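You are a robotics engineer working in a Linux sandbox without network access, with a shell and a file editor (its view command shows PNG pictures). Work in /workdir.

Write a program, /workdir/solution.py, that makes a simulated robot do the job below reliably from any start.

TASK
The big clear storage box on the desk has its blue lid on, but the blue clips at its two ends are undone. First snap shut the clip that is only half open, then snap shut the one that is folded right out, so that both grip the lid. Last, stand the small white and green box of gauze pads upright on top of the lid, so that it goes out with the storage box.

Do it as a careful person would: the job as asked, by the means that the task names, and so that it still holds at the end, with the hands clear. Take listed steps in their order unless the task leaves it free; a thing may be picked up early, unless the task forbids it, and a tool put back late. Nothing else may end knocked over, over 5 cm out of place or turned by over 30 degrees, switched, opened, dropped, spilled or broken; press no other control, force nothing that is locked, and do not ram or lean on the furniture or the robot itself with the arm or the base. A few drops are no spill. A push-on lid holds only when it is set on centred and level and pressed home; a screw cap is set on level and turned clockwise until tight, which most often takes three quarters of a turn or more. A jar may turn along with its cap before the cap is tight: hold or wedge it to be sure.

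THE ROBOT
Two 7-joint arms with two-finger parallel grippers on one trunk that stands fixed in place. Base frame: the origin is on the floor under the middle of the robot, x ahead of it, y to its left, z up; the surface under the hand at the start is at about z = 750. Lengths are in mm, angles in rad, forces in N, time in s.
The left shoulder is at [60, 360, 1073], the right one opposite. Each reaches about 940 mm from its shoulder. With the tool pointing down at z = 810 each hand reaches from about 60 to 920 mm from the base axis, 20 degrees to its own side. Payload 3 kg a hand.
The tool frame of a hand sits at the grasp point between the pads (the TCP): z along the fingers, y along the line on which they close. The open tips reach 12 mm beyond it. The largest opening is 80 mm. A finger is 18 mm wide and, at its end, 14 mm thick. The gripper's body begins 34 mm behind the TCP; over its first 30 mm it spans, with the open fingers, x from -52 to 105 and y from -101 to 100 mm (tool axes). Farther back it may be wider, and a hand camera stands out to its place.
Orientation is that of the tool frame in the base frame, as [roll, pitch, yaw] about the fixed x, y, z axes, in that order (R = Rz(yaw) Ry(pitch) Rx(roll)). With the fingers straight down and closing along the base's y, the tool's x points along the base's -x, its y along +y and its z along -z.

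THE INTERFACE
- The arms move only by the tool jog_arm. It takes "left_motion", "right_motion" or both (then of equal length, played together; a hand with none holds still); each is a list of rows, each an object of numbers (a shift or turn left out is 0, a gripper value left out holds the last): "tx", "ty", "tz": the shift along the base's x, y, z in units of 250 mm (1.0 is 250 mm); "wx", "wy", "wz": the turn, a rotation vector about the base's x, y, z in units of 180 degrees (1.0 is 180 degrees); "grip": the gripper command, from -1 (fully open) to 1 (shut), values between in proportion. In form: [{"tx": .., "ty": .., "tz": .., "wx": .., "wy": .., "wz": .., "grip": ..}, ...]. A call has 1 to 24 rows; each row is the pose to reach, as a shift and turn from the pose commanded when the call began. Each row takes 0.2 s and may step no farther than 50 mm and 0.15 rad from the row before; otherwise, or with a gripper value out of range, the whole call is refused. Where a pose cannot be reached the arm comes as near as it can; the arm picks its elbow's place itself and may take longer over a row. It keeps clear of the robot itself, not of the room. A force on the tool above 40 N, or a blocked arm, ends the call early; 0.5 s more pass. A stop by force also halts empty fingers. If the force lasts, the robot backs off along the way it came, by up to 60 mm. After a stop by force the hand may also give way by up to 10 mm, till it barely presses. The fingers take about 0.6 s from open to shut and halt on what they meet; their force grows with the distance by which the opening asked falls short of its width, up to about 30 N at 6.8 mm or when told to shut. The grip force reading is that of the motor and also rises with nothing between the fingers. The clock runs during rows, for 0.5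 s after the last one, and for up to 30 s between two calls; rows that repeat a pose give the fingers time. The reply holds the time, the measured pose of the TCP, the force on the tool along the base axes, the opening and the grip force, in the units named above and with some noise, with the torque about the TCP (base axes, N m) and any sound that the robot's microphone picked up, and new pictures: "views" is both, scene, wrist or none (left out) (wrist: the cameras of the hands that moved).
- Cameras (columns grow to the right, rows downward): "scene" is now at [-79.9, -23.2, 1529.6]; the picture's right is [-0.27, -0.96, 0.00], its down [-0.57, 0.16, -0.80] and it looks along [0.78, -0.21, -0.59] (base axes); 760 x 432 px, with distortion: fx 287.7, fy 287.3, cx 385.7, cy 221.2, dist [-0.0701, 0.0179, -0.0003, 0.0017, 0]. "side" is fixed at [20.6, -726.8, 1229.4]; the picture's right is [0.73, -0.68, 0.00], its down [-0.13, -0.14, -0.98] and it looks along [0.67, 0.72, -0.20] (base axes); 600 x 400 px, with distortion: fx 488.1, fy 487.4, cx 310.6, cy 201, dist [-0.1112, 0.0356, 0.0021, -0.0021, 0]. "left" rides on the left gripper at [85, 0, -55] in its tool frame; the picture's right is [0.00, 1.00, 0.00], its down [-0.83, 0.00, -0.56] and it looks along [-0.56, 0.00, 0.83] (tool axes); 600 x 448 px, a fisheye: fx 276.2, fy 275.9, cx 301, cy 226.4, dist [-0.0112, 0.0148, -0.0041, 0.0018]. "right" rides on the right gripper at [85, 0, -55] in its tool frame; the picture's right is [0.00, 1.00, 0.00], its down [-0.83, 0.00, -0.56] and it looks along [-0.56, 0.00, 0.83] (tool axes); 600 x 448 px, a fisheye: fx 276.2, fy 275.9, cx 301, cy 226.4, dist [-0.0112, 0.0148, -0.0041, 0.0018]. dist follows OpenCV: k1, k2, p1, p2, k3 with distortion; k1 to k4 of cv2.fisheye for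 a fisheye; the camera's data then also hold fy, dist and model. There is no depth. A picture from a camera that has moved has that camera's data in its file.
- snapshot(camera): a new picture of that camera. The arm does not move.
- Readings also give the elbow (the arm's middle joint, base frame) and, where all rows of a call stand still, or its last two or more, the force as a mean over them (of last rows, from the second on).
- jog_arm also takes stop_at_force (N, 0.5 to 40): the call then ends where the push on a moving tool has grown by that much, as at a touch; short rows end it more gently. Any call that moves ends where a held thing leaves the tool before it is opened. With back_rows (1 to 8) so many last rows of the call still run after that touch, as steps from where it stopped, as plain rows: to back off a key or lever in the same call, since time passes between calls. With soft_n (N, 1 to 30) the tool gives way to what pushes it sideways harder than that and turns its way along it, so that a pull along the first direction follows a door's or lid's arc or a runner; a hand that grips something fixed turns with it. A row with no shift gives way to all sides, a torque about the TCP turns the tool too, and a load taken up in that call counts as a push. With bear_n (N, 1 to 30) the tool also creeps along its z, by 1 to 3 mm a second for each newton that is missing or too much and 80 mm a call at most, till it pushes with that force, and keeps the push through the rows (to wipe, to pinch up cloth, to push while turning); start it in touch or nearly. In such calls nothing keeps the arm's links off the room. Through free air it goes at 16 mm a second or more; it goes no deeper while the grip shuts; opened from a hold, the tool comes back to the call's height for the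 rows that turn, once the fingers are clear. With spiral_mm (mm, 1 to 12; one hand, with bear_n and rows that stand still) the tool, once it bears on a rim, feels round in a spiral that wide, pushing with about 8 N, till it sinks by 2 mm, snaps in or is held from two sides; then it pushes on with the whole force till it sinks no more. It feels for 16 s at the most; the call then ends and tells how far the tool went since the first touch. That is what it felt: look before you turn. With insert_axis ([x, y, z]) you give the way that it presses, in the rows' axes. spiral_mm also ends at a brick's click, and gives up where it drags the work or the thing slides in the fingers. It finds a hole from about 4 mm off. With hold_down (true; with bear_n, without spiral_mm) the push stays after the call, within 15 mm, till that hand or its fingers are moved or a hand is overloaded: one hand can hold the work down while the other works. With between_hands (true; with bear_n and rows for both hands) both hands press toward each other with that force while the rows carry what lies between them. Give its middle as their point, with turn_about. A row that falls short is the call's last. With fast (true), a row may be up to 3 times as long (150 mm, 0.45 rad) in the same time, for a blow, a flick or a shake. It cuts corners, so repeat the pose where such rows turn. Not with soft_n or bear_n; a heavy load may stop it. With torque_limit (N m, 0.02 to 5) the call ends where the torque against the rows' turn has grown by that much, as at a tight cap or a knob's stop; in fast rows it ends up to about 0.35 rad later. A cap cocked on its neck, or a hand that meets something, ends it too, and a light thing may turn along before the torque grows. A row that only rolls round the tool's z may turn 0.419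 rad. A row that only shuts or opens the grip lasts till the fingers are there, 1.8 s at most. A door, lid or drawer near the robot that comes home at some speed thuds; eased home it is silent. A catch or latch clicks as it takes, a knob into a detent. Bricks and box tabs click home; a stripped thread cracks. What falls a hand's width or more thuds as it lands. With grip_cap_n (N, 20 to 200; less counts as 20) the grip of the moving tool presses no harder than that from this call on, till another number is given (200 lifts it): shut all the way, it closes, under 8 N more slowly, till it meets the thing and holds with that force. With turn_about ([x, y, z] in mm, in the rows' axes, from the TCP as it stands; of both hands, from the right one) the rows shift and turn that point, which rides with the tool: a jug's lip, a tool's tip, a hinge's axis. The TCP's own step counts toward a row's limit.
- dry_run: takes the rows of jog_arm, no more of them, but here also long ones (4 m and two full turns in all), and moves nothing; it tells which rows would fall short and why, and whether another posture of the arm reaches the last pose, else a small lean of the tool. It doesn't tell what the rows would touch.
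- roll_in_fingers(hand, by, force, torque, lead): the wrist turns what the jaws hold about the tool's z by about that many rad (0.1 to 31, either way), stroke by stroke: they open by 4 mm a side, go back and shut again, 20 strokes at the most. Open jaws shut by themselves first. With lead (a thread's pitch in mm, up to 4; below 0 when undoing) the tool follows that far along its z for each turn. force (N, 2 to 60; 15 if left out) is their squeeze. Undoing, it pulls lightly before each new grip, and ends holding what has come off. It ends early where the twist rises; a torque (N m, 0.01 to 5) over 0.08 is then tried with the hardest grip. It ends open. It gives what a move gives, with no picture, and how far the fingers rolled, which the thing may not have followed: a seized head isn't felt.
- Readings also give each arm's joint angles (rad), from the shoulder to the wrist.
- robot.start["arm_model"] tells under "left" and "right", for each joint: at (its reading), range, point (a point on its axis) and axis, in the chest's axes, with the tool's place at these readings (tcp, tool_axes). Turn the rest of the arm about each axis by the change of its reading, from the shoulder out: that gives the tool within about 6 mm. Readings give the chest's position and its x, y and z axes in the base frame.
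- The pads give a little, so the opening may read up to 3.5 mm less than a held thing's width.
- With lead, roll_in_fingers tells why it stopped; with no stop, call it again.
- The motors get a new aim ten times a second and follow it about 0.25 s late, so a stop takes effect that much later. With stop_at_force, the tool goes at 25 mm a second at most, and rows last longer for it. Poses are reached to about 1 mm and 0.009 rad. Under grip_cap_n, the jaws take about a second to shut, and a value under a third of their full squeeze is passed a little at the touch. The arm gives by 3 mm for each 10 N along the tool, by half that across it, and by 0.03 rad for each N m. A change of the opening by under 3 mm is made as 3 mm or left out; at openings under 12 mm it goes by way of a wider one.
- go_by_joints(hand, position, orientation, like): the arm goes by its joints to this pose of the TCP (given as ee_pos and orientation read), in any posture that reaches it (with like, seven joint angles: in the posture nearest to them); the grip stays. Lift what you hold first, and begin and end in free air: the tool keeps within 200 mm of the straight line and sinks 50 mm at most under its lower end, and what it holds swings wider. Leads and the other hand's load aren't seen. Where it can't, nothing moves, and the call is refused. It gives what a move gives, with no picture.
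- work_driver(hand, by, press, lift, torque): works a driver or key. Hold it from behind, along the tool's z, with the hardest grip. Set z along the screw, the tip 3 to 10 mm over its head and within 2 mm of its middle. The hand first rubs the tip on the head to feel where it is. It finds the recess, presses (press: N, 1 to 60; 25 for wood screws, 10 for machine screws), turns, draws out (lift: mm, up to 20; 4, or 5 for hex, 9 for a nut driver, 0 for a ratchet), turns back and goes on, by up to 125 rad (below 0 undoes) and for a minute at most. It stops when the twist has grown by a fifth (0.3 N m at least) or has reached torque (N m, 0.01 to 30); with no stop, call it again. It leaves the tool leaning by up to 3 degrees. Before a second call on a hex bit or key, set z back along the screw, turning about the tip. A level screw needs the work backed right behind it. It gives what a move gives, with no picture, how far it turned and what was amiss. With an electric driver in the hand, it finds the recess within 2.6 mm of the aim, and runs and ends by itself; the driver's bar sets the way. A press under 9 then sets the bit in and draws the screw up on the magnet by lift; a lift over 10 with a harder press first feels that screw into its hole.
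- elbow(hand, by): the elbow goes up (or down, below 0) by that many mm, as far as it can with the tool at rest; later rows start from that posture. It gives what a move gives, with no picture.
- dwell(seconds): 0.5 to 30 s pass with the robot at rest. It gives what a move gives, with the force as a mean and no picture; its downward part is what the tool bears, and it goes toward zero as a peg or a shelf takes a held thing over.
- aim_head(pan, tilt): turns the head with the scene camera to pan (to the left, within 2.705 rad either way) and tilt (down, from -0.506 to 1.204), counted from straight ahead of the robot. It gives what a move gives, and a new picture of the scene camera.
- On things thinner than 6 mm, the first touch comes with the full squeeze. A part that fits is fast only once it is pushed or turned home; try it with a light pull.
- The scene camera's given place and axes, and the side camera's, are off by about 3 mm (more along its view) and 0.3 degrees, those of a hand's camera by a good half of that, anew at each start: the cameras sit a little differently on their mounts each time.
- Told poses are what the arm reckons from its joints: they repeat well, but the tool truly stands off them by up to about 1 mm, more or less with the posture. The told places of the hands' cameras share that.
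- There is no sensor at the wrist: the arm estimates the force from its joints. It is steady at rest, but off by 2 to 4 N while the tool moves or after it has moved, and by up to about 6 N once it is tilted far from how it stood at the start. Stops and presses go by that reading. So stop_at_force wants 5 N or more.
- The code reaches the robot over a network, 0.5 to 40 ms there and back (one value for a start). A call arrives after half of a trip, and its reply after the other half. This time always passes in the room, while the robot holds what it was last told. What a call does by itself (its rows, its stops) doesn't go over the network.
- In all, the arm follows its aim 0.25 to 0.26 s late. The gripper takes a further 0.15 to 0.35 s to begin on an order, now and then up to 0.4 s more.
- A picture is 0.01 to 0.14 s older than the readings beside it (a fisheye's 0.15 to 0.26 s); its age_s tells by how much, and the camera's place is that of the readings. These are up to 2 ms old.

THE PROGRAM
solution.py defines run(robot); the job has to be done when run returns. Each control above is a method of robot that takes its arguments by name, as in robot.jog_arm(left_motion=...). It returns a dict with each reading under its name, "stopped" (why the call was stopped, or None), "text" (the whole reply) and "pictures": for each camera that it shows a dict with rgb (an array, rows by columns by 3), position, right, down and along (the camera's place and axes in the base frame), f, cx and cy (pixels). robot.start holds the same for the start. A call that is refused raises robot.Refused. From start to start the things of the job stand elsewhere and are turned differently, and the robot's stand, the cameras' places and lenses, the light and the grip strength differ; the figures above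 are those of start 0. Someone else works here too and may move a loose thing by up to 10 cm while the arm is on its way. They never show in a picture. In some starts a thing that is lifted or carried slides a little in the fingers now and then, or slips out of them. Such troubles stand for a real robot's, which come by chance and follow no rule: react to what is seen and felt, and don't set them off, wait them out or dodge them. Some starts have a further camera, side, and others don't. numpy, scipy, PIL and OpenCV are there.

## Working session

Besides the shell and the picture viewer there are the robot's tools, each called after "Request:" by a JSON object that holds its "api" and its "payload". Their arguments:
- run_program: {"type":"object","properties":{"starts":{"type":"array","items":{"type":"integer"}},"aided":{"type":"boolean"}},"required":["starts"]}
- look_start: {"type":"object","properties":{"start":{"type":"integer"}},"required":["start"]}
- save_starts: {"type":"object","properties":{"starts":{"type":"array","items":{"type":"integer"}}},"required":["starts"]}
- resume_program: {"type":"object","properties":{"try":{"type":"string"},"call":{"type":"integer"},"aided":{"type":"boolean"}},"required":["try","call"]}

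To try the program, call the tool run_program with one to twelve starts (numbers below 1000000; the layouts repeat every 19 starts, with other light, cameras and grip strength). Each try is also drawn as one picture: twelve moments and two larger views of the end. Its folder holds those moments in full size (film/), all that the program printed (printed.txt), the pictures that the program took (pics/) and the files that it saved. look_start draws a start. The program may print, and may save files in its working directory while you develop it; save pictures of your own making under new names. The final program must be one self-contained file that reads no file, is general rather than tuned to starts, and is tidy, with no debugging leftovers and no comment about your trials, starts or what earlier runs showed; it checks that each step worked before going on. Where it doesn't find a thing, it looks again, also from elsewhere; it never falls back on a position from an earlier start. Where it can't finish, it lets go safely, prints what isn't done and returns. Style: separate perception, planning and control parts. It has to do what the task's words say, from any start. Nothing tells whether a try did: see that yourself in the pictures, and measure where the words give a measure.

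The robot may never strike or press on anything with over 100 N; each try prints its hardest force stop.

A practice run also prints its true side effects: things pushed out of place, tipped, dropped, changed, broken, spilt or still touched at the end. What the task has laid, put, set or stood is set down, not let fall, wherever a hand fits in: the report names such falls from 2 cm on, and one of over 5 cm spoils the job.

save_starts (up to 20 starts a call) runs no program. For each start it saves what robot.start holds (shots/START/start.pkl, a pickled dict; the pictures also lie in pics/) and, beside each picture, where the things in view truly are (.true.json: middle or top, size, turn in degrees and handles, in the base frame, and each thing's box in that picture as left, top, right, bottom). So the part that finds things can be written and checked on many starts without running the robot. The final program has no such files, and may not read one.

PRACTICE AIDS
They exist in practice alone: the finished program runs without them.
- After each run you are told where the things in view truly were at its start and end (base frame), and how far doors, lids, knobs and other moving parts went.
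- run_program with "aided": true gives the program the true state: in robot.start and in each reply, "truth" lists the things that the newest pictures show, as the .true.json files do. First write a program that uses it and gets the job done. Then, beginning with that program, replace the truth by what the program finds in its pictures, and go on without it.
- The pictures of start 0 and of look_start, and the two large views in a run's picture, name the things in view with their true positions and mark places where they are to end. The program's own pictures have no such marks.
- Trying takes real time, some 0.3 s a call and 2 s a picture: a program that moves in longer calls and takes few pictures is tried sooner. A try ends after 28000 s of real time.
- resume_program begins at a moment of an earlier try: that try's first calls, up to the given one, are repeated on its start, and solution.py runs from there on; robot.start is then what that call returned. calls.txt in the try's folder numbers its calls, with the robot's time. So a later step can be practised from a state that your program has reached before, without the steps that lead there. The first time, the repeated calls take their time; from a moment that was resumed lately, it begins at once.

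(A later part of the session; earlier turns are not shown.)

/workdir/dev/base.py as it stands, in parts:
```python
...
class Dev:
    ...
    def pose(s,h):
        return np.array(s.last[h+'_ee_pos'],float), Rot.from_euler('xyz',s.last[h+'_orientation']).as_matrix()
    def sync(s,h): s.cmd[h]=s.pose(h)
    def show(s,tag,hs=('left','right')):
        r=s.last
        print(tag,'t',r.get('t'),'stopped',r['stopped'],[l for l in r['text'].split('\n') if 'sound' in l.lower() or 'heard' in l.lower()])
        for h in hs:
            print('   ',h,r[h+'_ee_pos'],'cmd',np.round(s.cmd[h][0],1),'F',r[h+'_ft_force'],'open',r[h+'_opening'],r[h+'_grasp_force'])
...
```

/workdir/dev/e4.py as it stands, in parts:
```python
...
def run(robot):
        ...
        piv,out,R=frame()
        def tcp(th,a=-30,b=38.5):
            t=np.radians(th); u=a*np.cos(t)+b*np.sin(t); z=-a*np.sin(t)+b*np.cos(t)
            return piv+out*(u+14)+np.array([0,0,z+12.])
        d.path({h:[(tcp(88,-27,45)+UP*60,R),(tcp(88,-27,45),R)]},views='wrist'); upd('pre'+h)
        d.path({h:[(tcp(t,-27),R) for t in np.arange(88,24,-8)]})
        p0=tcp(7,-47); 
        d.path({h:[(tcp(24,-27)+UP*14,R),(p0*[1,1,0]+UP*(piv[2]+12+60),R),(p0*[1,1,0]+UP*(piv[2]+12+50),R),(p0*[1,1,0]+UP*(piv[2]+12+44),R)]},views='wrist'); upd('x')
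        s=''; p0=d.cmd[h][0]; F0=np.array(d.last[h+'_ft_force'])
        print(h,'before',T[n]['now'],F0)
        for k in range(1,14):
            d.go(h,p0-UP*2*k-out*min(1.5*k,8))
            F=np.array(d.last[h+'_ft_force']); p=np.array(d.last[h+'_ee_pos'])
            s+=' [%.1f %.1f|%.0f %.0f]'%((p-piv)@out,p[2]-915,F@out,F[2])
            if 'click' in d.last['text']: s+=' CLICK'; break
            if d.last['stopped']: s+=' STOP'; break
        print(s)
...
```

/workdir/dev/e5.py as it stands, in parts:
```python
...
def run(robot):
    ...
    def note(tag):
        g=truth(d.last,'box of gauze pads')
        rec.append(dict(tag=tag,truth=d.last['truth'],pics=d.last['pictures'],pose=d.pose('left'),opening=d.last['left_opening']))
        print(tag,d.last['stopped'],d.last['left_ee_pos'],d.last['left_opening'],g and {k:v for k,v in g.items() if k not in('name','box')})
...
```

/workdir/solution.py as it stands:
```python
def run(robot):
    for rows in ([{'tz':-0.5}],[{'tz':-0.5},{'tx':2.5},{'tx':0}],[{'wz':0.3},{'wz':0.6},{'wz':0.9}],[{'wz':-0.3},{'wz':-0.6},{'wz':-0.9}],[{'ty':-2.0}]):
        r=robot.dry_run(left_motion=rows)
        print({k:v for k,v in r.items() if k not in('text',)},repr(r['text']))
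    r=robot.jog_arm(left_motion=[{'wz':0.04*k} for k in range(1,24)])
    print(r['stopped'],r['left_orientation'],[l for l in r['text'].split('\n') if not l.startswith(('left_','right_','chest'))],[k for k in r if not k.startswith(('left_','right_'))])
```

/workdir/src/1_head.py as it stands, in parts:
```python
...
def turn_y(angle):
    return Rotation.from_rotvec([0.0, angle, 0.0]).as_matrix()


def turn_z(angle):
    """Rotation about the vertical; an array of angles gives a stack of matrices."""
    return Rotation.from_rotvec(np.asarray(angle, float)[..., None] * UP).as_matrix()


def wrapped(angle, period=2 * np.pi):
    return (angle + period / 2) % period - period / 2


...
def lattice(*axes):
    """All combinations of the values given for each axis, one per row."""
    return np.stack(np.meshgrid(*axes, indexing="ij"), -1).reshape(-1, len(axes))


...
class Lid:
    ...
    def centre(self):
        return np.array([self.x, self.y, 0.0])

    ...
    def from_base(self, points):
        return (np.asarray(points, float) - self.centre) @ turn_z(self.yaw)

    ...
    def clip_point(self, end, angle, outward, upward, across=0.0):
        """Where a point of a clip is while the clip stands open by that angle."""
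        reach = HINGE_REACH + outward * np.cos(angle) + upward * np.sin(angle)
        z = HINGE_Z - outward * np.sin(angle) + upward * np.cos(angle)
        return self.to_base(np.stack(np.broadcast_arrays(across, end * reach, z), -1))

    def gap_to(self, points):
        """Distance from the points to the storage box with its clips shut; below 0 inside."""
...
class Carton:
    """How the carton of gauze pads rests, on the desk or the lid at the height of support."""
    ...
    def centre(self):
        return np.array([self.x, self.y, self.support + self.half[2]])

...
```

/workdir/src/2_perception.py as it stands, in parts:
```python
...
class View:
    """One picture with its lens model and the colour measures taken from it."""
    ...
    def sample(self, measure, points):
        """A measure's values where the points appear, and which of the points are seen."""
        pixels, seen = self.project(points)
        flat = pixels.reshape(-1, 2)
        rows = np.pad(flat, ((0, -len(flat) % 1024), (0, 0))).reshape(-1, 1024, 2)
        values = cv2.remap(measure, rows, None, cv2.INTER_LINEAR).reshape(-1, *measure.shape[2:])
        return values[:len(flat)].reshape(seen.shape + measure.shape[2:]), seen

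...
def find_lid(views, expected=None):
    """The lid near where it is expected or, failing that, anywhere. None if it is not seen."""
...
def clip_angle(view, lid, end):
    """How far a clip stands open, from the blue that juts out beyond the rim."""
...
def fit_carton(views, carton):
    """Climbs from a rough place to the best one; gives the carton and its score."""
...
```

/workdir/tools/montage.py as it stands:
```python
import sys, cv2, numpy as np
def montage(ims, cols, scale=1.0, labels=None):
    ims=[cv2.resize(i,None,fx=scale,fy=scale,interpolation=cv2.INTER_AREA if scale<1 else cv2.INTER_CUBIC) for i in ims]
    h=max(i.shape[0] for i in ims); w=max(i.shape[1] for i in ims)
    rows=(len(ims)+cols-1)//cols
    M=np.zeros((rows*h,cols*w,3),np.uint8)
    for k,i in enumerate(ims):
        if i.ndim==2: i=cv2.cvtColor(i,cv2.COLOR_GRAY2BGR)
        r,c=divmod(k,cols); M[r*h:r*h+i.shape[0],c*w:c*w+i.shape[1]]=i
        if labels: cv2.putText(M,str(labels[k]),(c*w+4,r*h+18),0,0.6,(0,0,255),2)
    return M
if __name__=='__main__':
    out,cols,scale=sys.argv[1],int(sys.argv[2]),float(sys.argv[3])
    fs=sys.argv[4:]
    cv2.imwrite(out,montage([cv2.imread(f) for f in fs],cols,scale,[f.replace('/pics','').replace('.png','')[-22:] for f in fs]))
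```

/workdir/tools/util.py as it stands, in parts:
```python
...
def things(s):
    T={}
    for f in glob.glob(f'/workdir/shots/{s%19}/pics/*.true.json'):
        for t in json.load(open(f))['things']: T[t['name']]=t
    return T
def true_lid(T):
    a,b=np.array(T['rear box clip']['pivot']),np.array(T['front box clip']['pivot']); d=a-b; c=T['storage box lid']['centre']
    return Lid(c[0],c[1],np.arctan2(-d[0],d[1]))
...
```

```bash
cd /workdir; cat > src/3_planning.py <<'EOF'
# ======================================================================================
# Planning
# ======================================================================================
# A hand's pose is (x, y, z, yaw, lean). The fingers always close along a level line: with
# no yaw that line is the base's y, and the lean tips the hand about it, camera side up.

SIDES = {"left": 1, "right": -1}
POINTING_DOWN = np.diag([-1.0, 1.0, -1.0])
TRAVEL_Z = 1150.0
STAND_OFF = 90.0
CARRY_GAP = 30.0
LEAST_GAP = 8.0
AMPLE_GAP = 20.0


def pose_at(point, yaw=0.0, lean=0.0):
    return np.array([*point, yaw, lean], float)


def tool_axes(pose):
    return turn_z(pose[3]) @ turn_y(pose[4]) @ POINTING_DOWN


def shifted(pose, shift):
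    return pose_at(pose[:3] + shift, *pose[3:])


def at_height(pose, z):
    return shifted(pose, UP * (z - pose[2]))


def backed_off(pose, distance=STAND_OFF):
    return shifted(pose, -distance * tool_axes(pose)[:, 2])


def looking_at(point, offset, yaw=0.0):
    """The pose that puts the hand's camera at an offset, in the axes of that yaw, from a point."""
    camera = pose_at(point + turn_z(yaw) @ offset, yaw)
    return shifted(camera, -tool_axes(camera) @ HAND_CAMERA)


def survey_pose(hand, x=520.0, y=480.0):
    return pose_at((x, SIDES[hand] * y, TRAVEL_Z))


# ---------------------------------------------------------------------------- the clips

def hand_for_end(lid, end):
    return "left" if lid.outward(end)[1] > 0 else "right"


def clip_look_pose(lid, end, height, inward):
    """Looks along a clip's hinge from that high above it and that far in over the lid."""
    above = lid.clip_point(end, 0.0, -inward, 0.0)
    return looking_at(above, np.array([-0.4 * height, 0.0, height]), wrapped(lid.yaw, np.pi))


def flap_pose(lid, end, angle, gap=0.0):
    """The shut fingers with their inner edge on a clip's flap, or a gap short of it.

    The edge starts well below the flap's tip, so that it cannot miss, and ends over the tip,
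    where a push straight down has the longest lever and does not slide the box away.
    """
    outward = np.interp(np.degrees(angle), [8, 30, 80], [-44.0, -30.0, -25.0])
    edge = lid.clip_point(end, angle, outward, CLIP_PROFILE[-1, 1] + 1.0 + gap)
    return pose_at(edge + FINGER_THICKNESS * lid.outward(end) + FINGER_TIP * UP, wrapped(lid.yaw, np.pi))


def flap_sweep(lid, end):
    """The arc that takes a clip from any angle to where its catch begins to resist."""
    return [flap_pose(lid, end, angle) for angle in np.linspace(CLIP_FULLY_OPEN, np.radians(7), 13)]


# ---------------------------------------------------------------------------- the carton

def block(low, high, step=14.0):
    return lattice(*(np.linspace(a, b, int(np.ceil((b - a) / step)) + 1) for a, b in zip(low, high)))


HAND_BODY = np.vstack([block((-44, -102, -105), (36, 102, -PALM), 18.0),
                       block((36, -25, -105), (100, 25, -PALM - 4), 18.0),
                       block((-50, -50, -170), (50, 50, -105), 25.0),
                       block((-85, -85, -280), (85, 85, -170), 40.0)])


def finger_points(opening):
    finger = block((-9, opening / 2, -PALM), (9, opening / 2 + FINGER_THICKNESS, FINGER_TIP))
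    return np.vstack([finger, finger * [1, -1, 1]])


def placed(points, pose):
    return points @ tool_axes(pose).T + pose[:3]


def hand_gap(lid, poses, opening):
    """The hand's least distance from desk and storage box. The fingers are let nearer."""
    def gap(points):
        return min(lid.gap_to(points).min(), points[:, 2].min() - DESK_Z)

    return min(min(gap(placed(HAND_BODY, pose)), gap(placed(finger_points(opening), pose)) + AMPLE_GAP - 4)
               for pose in poses)


def cluttered_share(views, pose):
    """How much of the hand would be down among things, not seen to be over bare wood."""
    points = placed(HAND_BODY, pose)
    doubtful = points[:, 2] < DESK_Z + 150
    for view in views:
        coolness, seen = view.sample(view.coolness, points)
        doubtful &= ~(seen & (coolness < -0.25))
    return doubtful.mean()


@dataclass(frozen=True)
class Transfer:
    """One way to take the carton and set it on the lid."""
    carton: Carton
    grasp: np.ndarray
    width: float
    final_lean: float
    final_yaw: float

    @property
    def opening(self):
        return min(self.width + 34.0, FULL_OPENING)

    @property
    def corners_in_hand(self):
        return (self.carton.corners - self.grasp[:3]) @ tool_axes(self.grasp)

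    def release(self, lid):
        """The pose at which the carton rests on the middle of the lid."""
        pose = pose_at(np.zeros(3), self.final_yaw, self.final_lean)
        corners = placed(self.corners_in_hand, pose)
        middle = corners.mean(axis=0) * [1, 1, 0]
        return shifted(pose, lid.centre - middle + UP * (LID_TOP_Z - corners[:, 2].min()))

    def approach(self):
        """Over the carton, then the stand-off from which the fingers go straight in."""
        near = backed_off(self.grasp)
        return [at_height(near, max(near[2], self.carton.support + 300)), near]

    def carry(self, lid):
        """Up from the grasp, turning the carton upright, and across to just over the lid."""
        release = self.release(lid)
        load = np.vstack([HAND_BODY, self.corners_in_hand])
        sag = max(-placed(load, pose_at(np.zeros(3), 0.0, lean))[:, 2].min()
                  for lean in np.linspace(self.grasp[4], self.final_lean, 7))
        z = LID_TOP_Z + CARRY_GAP + sag
        return [at_height(self.grasp, z), at_height(release, z)]

    def follow(self, carton):
        """The same transfer for a carton that was seen a little elsewhere."""
        turn = wrapped(carton.yaw - self.carton.yaw, np.pi)
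        point = carton.centre + turn_z(turn) @ (self.grasp[:3] - self.carton.centre)
        return replace(self, carton=carton, grasp=pose_at(point, self.grasp[3] + turn, self.grasp[4]))


def grasps_on(carton):
    """Each deep grasp on the carton, with the width held and how far off its middle it is."""
    for quarter, lean in itertools.product(range(4), np.radians(np.arange(-60, 61, 7.5))):
        yaw = wrapped(carton.yaw + quarter * np.pi / 2)
        length, width, height = np.abs(turn_z(quarter * np.pi / 2)) @ carton.half
        if 2 * width > FULL_OPENING - 6:
            continue
        sine, cosine = np.sin(lean), np.cos(lean)
        for along in np.arange(-30, 31, 10.0):
            clear_of_palm = height + (length * abs(sine) - along * sine - (PALM - 10)) / cosine
            clear_of_support = -height + FINGER_TIP * cosine + 9 * abs(sine) + 4
            above = max(clear_of_palm, clear_of_support)
            if abs(along) <= length - 9 and above <= height - 6:
                yield pose_at(carton.centre + turn_z(yaw) @ [along, 0, above], yaw, lean), 2 * width, abs(along)


def righting_turns(carton, yaw):
    """The changes of lean that stand the carton up; on its head it is laid down first."""
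    ahead, _, upward = turn_z(-yaw) @ carton.axes[:, 2]
    return (-np.pi / 2, np.pi / 2) if upward < -0.5 else (-np.arctan2(ahead, upward),)


def plan_transfers(carton, lid, views, hand):
    """The ways to take the carton that keep the hand clear of things, the best first."""
    side = SIDES[hand]
    ranked = []
    for grasp, width, off_middle in grasps_on(carton):
        for turn in righting_turns(carton, grasp[3]):
            transfer = Transfer(carton, grasp, width, grasp[4] + turn, grasp[3])
            way_in = [grasp, backed_off(grasp, STAND_OFF / 2), backed_off(grasp)]
            way_up = [shifted(grasp, UP * rise) for rise in (50, 100, 150)]
            gap = hand_gap(lid, way_in + way_up + [transfer.release(lid)], transfer.opening)
            if gap < LEAST_GAP:
                continue
            cost = (25 * abs(grasp[4]) + 20 * abs(transfer.final_lean) + 0.5 * off_middle + 0.7 * width
                    + 2 * max(AMPLE_GAP - gap, 0) + 150 * cluttered_share(views, grasp))
            for yaw in grasp[3] + 2 * np.pi * np.array([-1, 0, 1]):
                if abs(yaw + 0.55 * side) < 3.2:
                    ranked.extend((cost + 4 * abs(yaw + 0.55 * side) + extra, option)
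                                  for extra, option in final_yaws(replace(transfer, grasp=pose_at(grasp[:3], yaw, grasp[4])), side))
    return [transfer for _, transfer in sorted(ranked, key=lambda entry: entry[0])]


def final_yaws(transfer, side):
    """The transfer with yaws for its set-down, and their costs: the fingers point away from the shoulder."""
    yaw, lean = transfer.grasp[3], transfer.final_lean
    if abs(lean) < 0.3:
        return [(0.0, replace(transfer, final_yaw=np.clip(yaw, -1.2, 1.2)))]
    away = -0.9 * side + (np.pi * side if lean > 0 else 0.0)
    return [(3 * abs(change) + abs(away + change - yaw), replace(transfer, final_yaw=away + change))
            for change in (0.0, -0.6, 0.6)]


EOF
cat > src/4_control.py <<'EOF'
# ======================================================================================
# Control
# ======================================================================================

CLIP_ATTEMPTS = 4
CARTON_ATTEMPTS = 10
PRESS_LIMIT = 34.0
CARTON_GRIP = 20.0
SURE_SCORE = 1.0


class Unfinished(Exception):
    """The job cannot be finished; the message says why."""


class Hands:
    """Moves the hands through poses and keeps the robot's latest reply."""

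    def __init__(self, robot):
        self.robot = robot
        self.reply = robot.start
        self.aims = {hand: pose_at(np.zeros(3)) for hand in SIDES}
        self.aim_axes = {}
        for hand in SIDES:
            self.resync(hand)

    def position(self, hand):
        return np.array(self.reply[hand + "_ee_pos"], float)

    def force(self, hand):
        return np.array(self.reply[hand + "_ft_force"], float)

    def opening(self, hand):
        return self.reply[hand + "_opening"]

    def heard(self, sound):
        return any(line.startswith("heard") and sound in line for line in self.reply["text"].splitlines())

    def resync(self, hand):
        """Takes the measured pose for the commanded one, as the robot does after a stop."""
        axes = Rotation.from_euler("xyz", self.reply[hand + "_orientation"]).as_matrix()
        last_yaw = self.aims[hand][3]
        yaw = last_yaw + wrapped(np.arctan2(-axes[0, 1], axes[1, 1]) - last_yaw)
        ahead, _, upward = turn_z(-yaw) @ axes[:, 2]
        self.aims[hand] = pose_at(self.position(hand), yaw, np.arctan2(-ahead, -upward))
        self.aim_axes[hand] = axes

    def steps(self, paths, shift, turn):
        """Cuts paths of equally many poses into common steps of at most that shift and turn."""
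        poses = np.array([[self.aims[hand], *path] for hand, path in paths.items()])
        steps = []
        for start, end in zip(np.swapaxes(poses, 0, 1), np.swapaxes(poses, 0, 1)[1:]):
            size = max(np.linalg.norm((end - start)[:, :3], axis=1).max() / shift,
                       np.linalg.norm((end - start)[:, 3:], axis=1).max() / turn)
            steps.extend(np.linspace(start, end, max(int(np.ceil(size)), 1) + 1)[1:])
        return np.array(steps)

    def rows(self, hand, poses, opening=None):
        rows = []
        for pose in poses:
            shift = (pose[:3] - self.aims[hand][:3]) / 250
            turn = Rotation.from_matrix(tool_axes(pose) @ self.aim_axes[hand].T).as_rotvec() / np.pi
            row = dict(zip(("tx", "ty", "tz", "wx", "wy", "wz"), map(float, (*shift, *turn))))
            rows.append(row if opening is None else {**row, "grip": float(1 - 2 * opening / FULL_OPENING)})
        return rows

    def reaches(self, hand, path):
        for shift, turn in ((150, 0.5), (300, 0.9), (600, 1.5)):
            poses = self.steps({hand: path}, shift, turn)[:, 0]
            if len(poses) <= 24:
                break
        try:
            return "short" not in self.robot.dry_run(**{hand + "_motion": self.rows(hand, poses)})["text"]
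        except self.robot.Refused:
            return False

    def move_together(self, paths, opening=None, stride=45.0, **limits):
        """Runs a path for each hand named. False if the robot stopped or fell short."""
        steps = self.steps(paths, stride, 0.12)
        for batch in np.array_split(steps, np.ceil(len(steps) / 24)):
            motions = {hand + "_motion": self.rows(hand, batch[:, index], opening) for index, hand in enumerate(paths)}
            self.reply = self.robot.jog_arm(**motions, **limits)
            if self.reply["stopped"] or "out of reach" in self.reply["text"]:
                for hand in paths:
                    self.resync(hand)
                return False
            for hand, pose in zip(paths, batch[-1]):
                self.aims[hand], self.aim_axes[hand] = pose, tool_axes(pose)
        return True

    def move(self, hand, *path, **options):
        return self.move_together({hand: path}, **options)

    def travel(self, goals, opening=None):
        """Takes hands to their goals by a way above everything on the desk."""
        paths = {}
        for hand, goal in goals.items():
            start = self.aims[hand]
            safe = max(LID_TOP_Z + 2 * CARTON_HALF[2] + 40, min(start[2], goal[2]))
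            paths[hand] = [at_height(start, max(start[2], safe)), at_height(goal, max(goal[2], safe)), goal]
        return self.move_together(paths, opening)

    def set_opening(self, hand, opening, **limits):
        return self.move(hand, *[self.aims[hand]] * 2, opening=opening, **limits)

    def look(self, *cameras):
        return [View(self.robot.snapshot(camera=camera)["pictures"][camera]) for camera in cameras]

    def look_with_head(self, pan, tilt):
        self.reply = self.robot.aim_head(pan=pan, tilt=tilt)
        return View(self.reply["pictures"]["scene"])


class Job:
    """The steps of the job, each checked before the next."""

    def __init__(self, robot):
        self.hands = Hands(robot)
        self.lid = None
        self.to_do = ["shut the half-open clip", "shut the fully open clip", "stand the gauze box on the lid"]

    def carry_out(self):
        self.locate_lid()
        for end in self.clips_in_order():
            self.shut_clip(end)
            self.to_do.pop(0)
        self.stand_carton()
        self.to_do.pop(0)

    # ------------------------------------------------------------------------ the lid

    def locate_lid(self):
        """Finds the lid from the head, and from new places of the head and hands if need be."""
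        for pan, x in ((0.0, None), (0.0, 480.0), (0.5, 620.0), (-0.5, 380.0)):
            views = [self.hands.look_with_head(pan, 0.75)]
            if x:
                self.hands.travel({hand: shifted(survey_pose(hand, x, 300.0), 100 * UP) for hand in SIDES})
                views += self.hands.look(*SIDES)
            lid = find_lid(views, self.lid)
            if lid:
                self.lid = lid
                return
        raise Unfinished("the storage box's lid was not found")

    def inspect_clips(self, *ends):
        """Looks down on those ends of the lid, renews its place and gives the clips' angles."""
        for _ in range(4):
            before = self.lid
            goals = {hand_for_end(before, end): clip_look_pose(before, end, 300.0, 50.0) for end in ends}
            self.hands.travel(goals, opening=0.0)
            views = self.hands.look(*goals)
            lid = find_lid(views, before)
            if lid is None:
                self.locate_lid()
                continue
            self.lid = lid
            if np.linalg.norm(lid.centre - before.centre) < 25:
                return [clip_angle(view, lid, end) for view, end in zip(views, ends)]
        raise Unfinished("the lid's ends could not be made out")

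    # ------------------------------------------------------------------------ the clips

    def clips_in_order(self):
        """The two ends, that with the less open clip first."""
        ends = (1, -1)
        return [end for _, end in sorted(zip(self.inspect_clips(*ends), ends))]

    def shut_clip(self, end):
        for attempt in range(CLIP_ATTEMPTS):
            hand = hand_for_end(self.lid, end)
            clicked = self.reach_flap(hand, end) and self.push_flap(hand, end, inward_share=0.3 + 0.15 * attempt)
            angle, = self.inspect_clips(end)
            if clicked and angle < np.radians(15):
                return
        raise Unfinished("a clip did not click shut")

    def reach_flap(self, hand, end):
        """Brings the fingers down outside the flap, after a close look that the box is still there."""
        for _ in range(4):
            before = self.lid
            if not self.hands.move(hand, shifted(flap_pose(before, end, CLIP_FULLY_OPEN, gap=12.0), 100 * UP)):
                return False
            lid = find_lid(self.hands.look(hand), before)
            if lid is None:
                return False
            self.lid = lid
            if np.linalg.norm(lid.clip_point(end, 0, 0, 0) - before.clip_point(end, 0, 0, 0)) < 6:
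                start = flap_pose(lid, end, CLIP_FULLY_OPEN, gap=12.0)
                return (self.hands.move(hand, shifted(start, 35 * UP))
                        and self.hands.move(hand, start, stop_at_force=10))
        return False

    def push_flap(self, hand, end, inward_share):
        """Swings the flap in, then presses it down harder and harder. True once it has clicked."""
        hands = self.hands
        hands.move(hand, *flap_sweep(self.lid, end), stop_at_force=18)
        inward = -self.lid.outward(end)
        for step in range(16):
            if hands.heard("click") or np.linalg.norm(hands.force(hand)) > PRESS_LIMIT:
                break
            share = 1.0 if step < 2 else inward_share
            if not hands.move(hand, shifted(hands.aims[hand], 1.5 * (share * inward - UP))):
                break
        return hands.heard("click")

    # ------------------------------------------------------------------------ the carton

    def stand_carton(self):
        carton, set_down = None, False
        for _ in range(CARTON_ATTEMPTS):
            carton, views = self.locate_carton(carton)
            if set_down and carton.stands_on_lid:
                return
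            hand, transfer = self.choose_transfer(carton, views)
            set_down = self.take(hand, transfer) and self.set_on_lid(hand, transfer)
            if set_down:
                carton = replace(carton, x=self.lid.x, y=self.lid.y, rest="foot", support=LID_TOP_Z)
        raise Unfinished("the gauze box would not stay in the fingers or on the lid")

EOF
echo
```

```text
(no output)
```

```bash
cd /workdir; cat >> src/4_control.py <<'EOF'
    def hand_for_carton(self, carton):
        """The hand that is nearer to the carton; the other is sent out of its way."""
        hand, other = sorted(SIDES, key=lambda name: np.linalg.norm(self.hands.aims[name][:3] - carton.centre))
        if np.linalg.norm(self.hands.aims[other] - survey_pose(other)) > 1:
            self.hands.travel({other: survey_pose(other)})
        return hand

    def locate_carton(self, expected):
        """The carton, seen from close by, and the views of it. Starts where it was last known."""
        for guess in itertools.chain([expected] if expected else [], self.survey()):
            for _ in range(2):
                views = self.look_closely(guess)
                place = guess.centre[:2]
                found = find_cartons(views, self.lid, place - 190, place + 190)
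                if not found or found[0][1] < 0.7 * SURE_SCORE:
                    break
                guess, score = found[0]
                if score > SURE_SCORE and np.linalg.norm(guess.centre[:2] - place) < 60:
                    return guess, views
        raise Unfinished("the gauze box was not found")

    def survey(self):
        """Yields likely cartons, looking over the desk from new places for as long as asked."""
        for places in SURVEY_PLACES:
            views = []
            for x, y in places:
                self.hands.travel({hand: survey_pose(hand, x, y) for hand in SIDES}, opening=FULL_OPENING)
                views += self.hands.look(*SIDES)
            self.lid = find_lid(views, self.lid) or self.lid
            tried = []
            for carton, _ in find_cartons(views, self.lid, *WORKSPACE):
                if len(tried) < 2 and all(np.linalg.norm(carton.centre - other) > 80 for other in tried):
                    tried.append(carton.centre)
                    yield carton

    def look_closely(self, carton):
        hand = self.hand_for_carton(carton)
        views = []
        for pose in carton_look_poses(carton, self.lid):
            self.hands.travel({hand: pose}, opening=FULL_OPENING)
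            views += self.hands.look(hand)
        return views

    def choose_transfer(self, carton, views):
        hand = self.hand_for_carton(carton)
        for transfer in plan_transfers(carton, self.lid, views, hand)[:150]:
            path = [*transfer.approach(), transfer.grasp, *transfer.carry(self.lid), transfer.release(self.lid)]
            if self.hands.reaches(hand, path):
                return hand, transfer
        raise Unfinished("the hand cannot get at the gauze box")

    def take(self, hand, transfer):
        """Grips the carton. Gives the transfer as it was gripped, or None with the fingers clear."""
        hands = self.hands
        over, near = transfer.approach()
        if not (hands.travel({hand: over}, opening=transfer.opening) and hands.move(hand, near)):
            return None
        carton, score = fit_carton(hands.look(hand), transfer.carton)
        if score < 0.5 * SURE_SCORE or np.linalg.norm(carton.centre - transfer.carton.centre) > 10:
            return None
        transfer = transfer.follow(carton)
        if hands.move(hand, backed_off(transfer.grasp), transfer.grasp, stop_at_force=7):
            hands.set_opening(hand, 0.0, grip_cap_n=CARTON_GRIP)
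            if self.holds(hand, transfer):
                return transfer
        self.let_go(hand, transfer)
        return None

    def holds(self, hand, transfer):
        return abs(self.hands.opening(hand) - transfer.width) < 4.5

    def set_on_lid(self, hand, transfer):
        """Carries the carton over and sets it down. If that fails, the hand ends up empty too."""
        lifted, over_lid = transfer.carry(self.lid)
        if self.hands.move(hand, lifted, over_lid, stride=25.0) and self.holds(hand, transfer):
            set_down = self.lower(hand, transfer.release(self.lid)) and self.holds(hand, transfer)
        else:
            set_down = False
            if self.holds(hand, transfer) and "left the tool" not in (self.hands.reply["stopped"] or ""):
                self.hands.move(hand, lifted, stride=25.0)
                self.lower(hand, transfer.grasp)
        self.let_go(hand, transfer)
        return set_down

    def lower(self, hand, resting):
        """Goes down toward the pose at which the carton should rest, till the touch is felt."""
        hands = self.hands
        for _ in range(5):
            before = hands.position(hand)[2]
            if hands.move(hand, shifted(resting, -12 * UP), stop_at_force=5):
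                return False
            height = hands.position(hand)[2]
            if height < resting[2] + 2 or before - height < 2.5:
                return True
        return False

    def let_go(self, hand, transfer):
        self.hands.set_opening(hand, transfer.opening)
        self.hands.move(hand, backed_off(self.hands.aims[hand]), stride=20.0)

    def withdraw(self):
        self.hands.travel({hand: survey_pose(hand) for hand in SIDES})


def run(robot):
    job = Job(robot)
    try:
        job.carry_out()
        print("Done: both clips are shut and the gauze box stands on the lid.")
    except (Unfinished, robot.Refused) as trouble:
        print(f"Stopped, as {trouble}. Not done: {'; '.join(job.to_do)}.")
    job.withdraw()
EOF
python3 - <<'EOF'
p='src/4_control.py'; s=open(p).read()
s=s.replace('''            set_down = self.take(hand, transfer) and self.set_on_lid(hand, transfer)
''','''            transfer = self.take(hand, transfer)
            set_down = transfer is not None and self.set_on_lid(hand, transfer)
''')
open(p,'w').write(s)
p='src/3_planning.py'; s=open(p).read()
s=s.replace('''AMPLE_GAP = 20.0
''','''AMPLE_GAP = 20.0
WORKSPACE = ((250.0, -950.0), (950.0, 950.0))
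# Pairs of places, mirrored for the right hand, from which the hands look over the desk.
SURVEY_PLACES = (((470, 360), (580, 520)), ((400, 220), (640, 260)), ((420, 660), (720, 440)))
''')
s=s.replace('''def block(low''','''def carton_look_poses(carton, lid):
    """Two looks at the carton from unlike sides, so that glare spares one, neither across the lid."""
    away = 1.0 if carton.y > lid.y else -1.0
    foot = np.array([carton.x, carton.y, carton.support])
    return [looking_at(foot, np.array(offset)) for offset in ((-50.0, 120 * away, 340.0), (-130.0, 0.0, 340.0))]


def block(low''')
open(p,'w').write(s)
EOF
cat > dev/hook.py <<'EOF'


# ---- dev hook: logs only
import pickle as _pk
_run=run; _T={}; _LOG=[]; _REC=[]
def _log(*a): _LOG.append(' '.join(str(x) for x in a))
def _r(x): return np.round(np.asarray(x,float),1).tolist()
class _Spy:
    def __init__(s,robot): s._r=robot; s.start=robot.start; s.Refused=robot.Refused; s.n=0; s._see(robot.start)
    def _see(s,r):
        for t in r.get('truth') or []:
            n=t['name']
            if n in _T and n in('storage box lid','box of gauze pads') and np.linalg.norm(np.subtract(t['centre'],_T[n]['centre']))>8: _log('   truth change',n,t['centre'],t['yaw'],t['tilt'])
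            _T[n]=t
    def __getattr__(s,name):
        f=getattr(s._r,name)
        def g(**kw):
            r=f(**kw); s.n+=1; s._see(r)
            for c,p in (r.get('pictures') or {}).items():
                q={k:v for k,v in p.items() if k!='rgb'}; q['png']=cv2.imencode('.png',np.asarray(p['rgb']))[1]
                _REC.append(dict(n=s.n,cam=c,pic=q,truth={k:_T.get(k) for k in('storage box lid','box of gauze pads','rear box clip','front box clip')},stage=_STAGE[-1]))
            if name=='jog_arm':
                extra=[l[:70] for l in r['text'].split('\n') if l.startswith('heard') or 'out of reach' in l]
                if r['stopped'] or extra or _STAGE[-1] in('push_flap',):
                    h='left' if 'left_motion' in kw else 'right'
                    _log('   call',s.n,'t',r['t'],h,r[h+'_ee_pos'],r[h+'_ft_force'],r[h+'_opening'],(r['stopped'] or '')[:62],extra)
            return r
        return g
_STAGE=['']
def _true_lid():
    a,b=np.array(_T['rear box clip']['pivot']),np.array(_T['front box clip']['pivot']); d=a-b; c=_T['storage box lid']['centre']
    return Lid(c[0],c[1],np.arctan2(-d[0],d[1]))
def _cs(c):
    s='%s %.0f (%.0f %.0f %.0f)'%(c.rest,c.support,c.x,c.y,np.degrees(c.yaw))
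    if 'box of gauze pads' in _T:
        g=_T['box of gauze pads']; s+=' err %s %.0f'%(_r((c.centre-g['centre'])@turn_z(c.yaw)),np.degrees(wrapped(c.yaw-np.radians(g['yaw']),np.pi)))
    return s
def _ls(l):
    if 'front box clip' not in _T: return _r([l.x,l.y,np.degrees(l.yaw)])
    L=_true_lid(); return 'lid err',_r([*L.from_base(l.centre)[:2],np.degrees(l.yaw-L.yaw)]),'clips',_T['rear box clip']['now'],_T['front box clip']['now']
def _wrap(name,show):
    f=getattr(Job,name)
    def g(self,*a,**k):
        _STAGE.append(name)
        try: out=f(self,*a,**k)
        finally: _STAGE.pop()
        _log(name,'call',self.hands.robot.n,show(self,a,out)); return out
    setattr(Job,name,g)
_wrap('locate_lid',lambda j,a,o:_ls(j.lid))
_wrap('inspect_clips',lambda j,a,o:(a,_r(np.degrees(o)),_ls(j.lid)))
_wrap('reach_flap',lambda j,a,o:(o,_ls(j.lid)))
_wrap('push_flap',lambda j,a,o:o)
_wrap('look_closely',lambda j,a,o:_cs(a[0]))
_wrap('locate_carton',lambda j,a,o:(_cs(o[0]),_ls(j.lid)))
_wrap('choose_transfer',lambda j,a,o:(o[0],o[1].width,_r((o[1].grasp[:3]-o[1].carton.centre)@turn_z(o[1].grasp[3])),_r(np.degrees([*o[1].grasp[3:],o[1].final_yaw,o[1].final_lean]))))
_wrap('take',lambda j,a,o:(o and _cs(o.carton),j.hands.opening(a[0])))
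_wrap('lower',lambda j,a,o:(o,'dz %.1f'%(j.hands.position(a[0])[2]-a[1][2])))
_wrap('set_on_lid',lambda j,a,o:o)
_fc=find_cartons
def find_cartons(*a):
    F=_fc(*a); out=[]
    for c,q in F:
        if all(np.hypot(c.x-d.x,c.y-d.y)>15 or c.rest!=d.rest or (abs(wrapped(c.yaw-d.yaw))>2 and c.rest in('face','side')) for d,_ in out): out.append((c,q))
    _log('   cartons',['%s %.0f %.0f %.0f: %.2f'%(c.rest,c.x,c.y,np.degrees(c.yaw),q) for c,q in out[:3]]); return F
def run(robot):
    try: _run(_Spy(robot))
    finally:
        open('log.txt','w').write('\n'.join(_LOG)+'\n'); _pk.dump(_REC,open('rec.pkl','wb'))
EOF
cat > build.sh <<'EOF'
#!/bin/bash
# ./build.sh [extra dev files]: joins the parts into solution.py
cd /workdir; cat src/[1-4]_*.py "$@" > solution.py; python3 -c "import solution" 
EOF
chmod +x build.sh; ./build.sh dev/hook.py; cat > tools/t_plan.py <<'EOF'
from util import *
for s in range(19):
    T=things(s); L=true_lid(T); g=T['box of gauze pads']; out=''
    for rest in ('foot','face','side'):
        c=Carton(g['centre'][0],g['centre'][1],np.radians(g['yaw']),rest,DESK_Z); t=time.time()
        P=plan_transfers(c,L,[],'left')
        if P: p=P[0]; out+=' | %d w%.0f %s y%.0f l%.0f>y%.0f l%.0f'%(len(P),p.width,((p.grasp[:3]-c.centre)@turn_z(p.grasp[3])).round()[[0,2]].astype(int),*np.degrees([*p.grasp[3:],p.final_yaw,p.final_lean]))
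        else: out+=' | none'
    print(s,out,'%.1fs'%(time.time()-t))
EOF
python3 tools/t_plan.py
```

```text
0  | 228 w26 [ 0 28] y-40 l0>y-40 l0 | 36 w72 [-10   5] y50 l-15>y128 l75 | 9 w26 [ 0 25] y140 l-15>y128 l75 0.2s
1  | 276 w26 [ 0 28] y6 l0>y6 l0 | 30 w72 [-10   5] y96 l-15>y128 l75 | 60 w26 [ 0 25] y-174 l-15>y128 l75 0.2s
2  | 276 w26 [ 0 28] y-20 l0>y-20 l0 | 36 w72 [-10   5] y-110 l-15>y128 l75 | 54 w26 [-10  23] y-20 l-15>y128 l75 0.2s
3  | 225 w26 [ 0 29] y-64 l0>y-64 l0 | 36 w72 [-10   5] y26 l-15>y128 l75 | 12 w26 [ 0 25] y116 l-15>y128 l75 0.2s
4  | 264 w26 [ 0 28] y19 l0>y19 l0 | 36 w72 [-10   5] y-71 l-15>y128 l75 | 54 w26 [-10  23] y19 l-15>y128 l75 0.2s
5  | 276 w26 [ 0 28] y3 l0>y3 l0 | 30 w72 [-10   5] y93 l-15>y128 l75 | 63 w26 [ 0 25] y-177 l-15>y128 l75 0.2s
6  | 150 w26 [-20  28] y-20 l0>y-20 l0 | none | none 0.2s
7  | 270 w26 [ 0 28] y21 l0>y21 l0 | 27 w72 [-10   5] y111 l-15>y128 l75 | 63 w26 [ 0 25] y-159 l-15>y128 l75 0.2s
8  | 264 w26 [ 0 29] y44 l0>y44 l0 | 30 w72 [-10   5] y134 l-15>y128 l75 | 54 w26 [-10  23] y-136 l-15>y128 l75 0.3s
9  | 379 w26 [ 0 28] y-30 l0>y-30 l0 | 33 w72 [-10   5] y60 l-15>y128 l75 | 93 w26 [-10  23] y150 l-15>y128 l75 0.2s
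10  | 264 w26 [ 0 28] y-117 l0>y-69 l0 | 36 w72 [-10   5] y-207 l-15>y128 l75 | 54 w26 [-10  23] y-117 l-15>y128 l75 0.3s
11  | 83 w26 [ 0 28] y-95 l0>y-69 l0 | none | 54 w26 [-10  23] y-95 l-15>y128 l75 0.3s
12  | 276 w26 [ 0 28] y-109 l0>y-69 l0 | 36 w72 [-10   5] y-199 l-15>y128 l75 | 54 w26 [-10  23] y-109 l-15>y128 l75 0.2s
13  | 70 w26 [-20  28] y-50 l0>y-50 l0 | none | none 0.2s
14  | 221 w26 [ 0 28] y-95 l0>y-69 l0 | 36 w72 [-10   5] y-5 l-15>y128 l75 | 6 w26 [ 0 25] y85 l-15>y128 l75 0.2s
15  | 36 w26 [10 45] y-195 l45>y128 l45 | 9 w72 [-30   6] y-105 l-22>y128 l67 | 24 w26 [30 23] y-195 l38>y-52 l-52 0.2s
16  | 270 w26 [ 0 29] y14 l0>y14 l0 | 36 w72 [-10   5] y-76 l-15>y128 l75 | 57 w26 [-10  23] y14 l-15>y128 l75 0.2s
17  | 282 w26 [ 0 28] y-36 l0>y-36 l0 | 36 w72 [-10   5] y-126 l-15>y128 l75 | 54 w26 [-10  23] y-36 l-15>y128 l75 0.2s
18  | 258 w26 [ 0 28] y-96 l0>y-69 l0 | 36 w72 [-10   5] y-186 l-15>y128 l75 | 54 w26 [-10  23] y-96 l-15>y128 l75 0.2s
```

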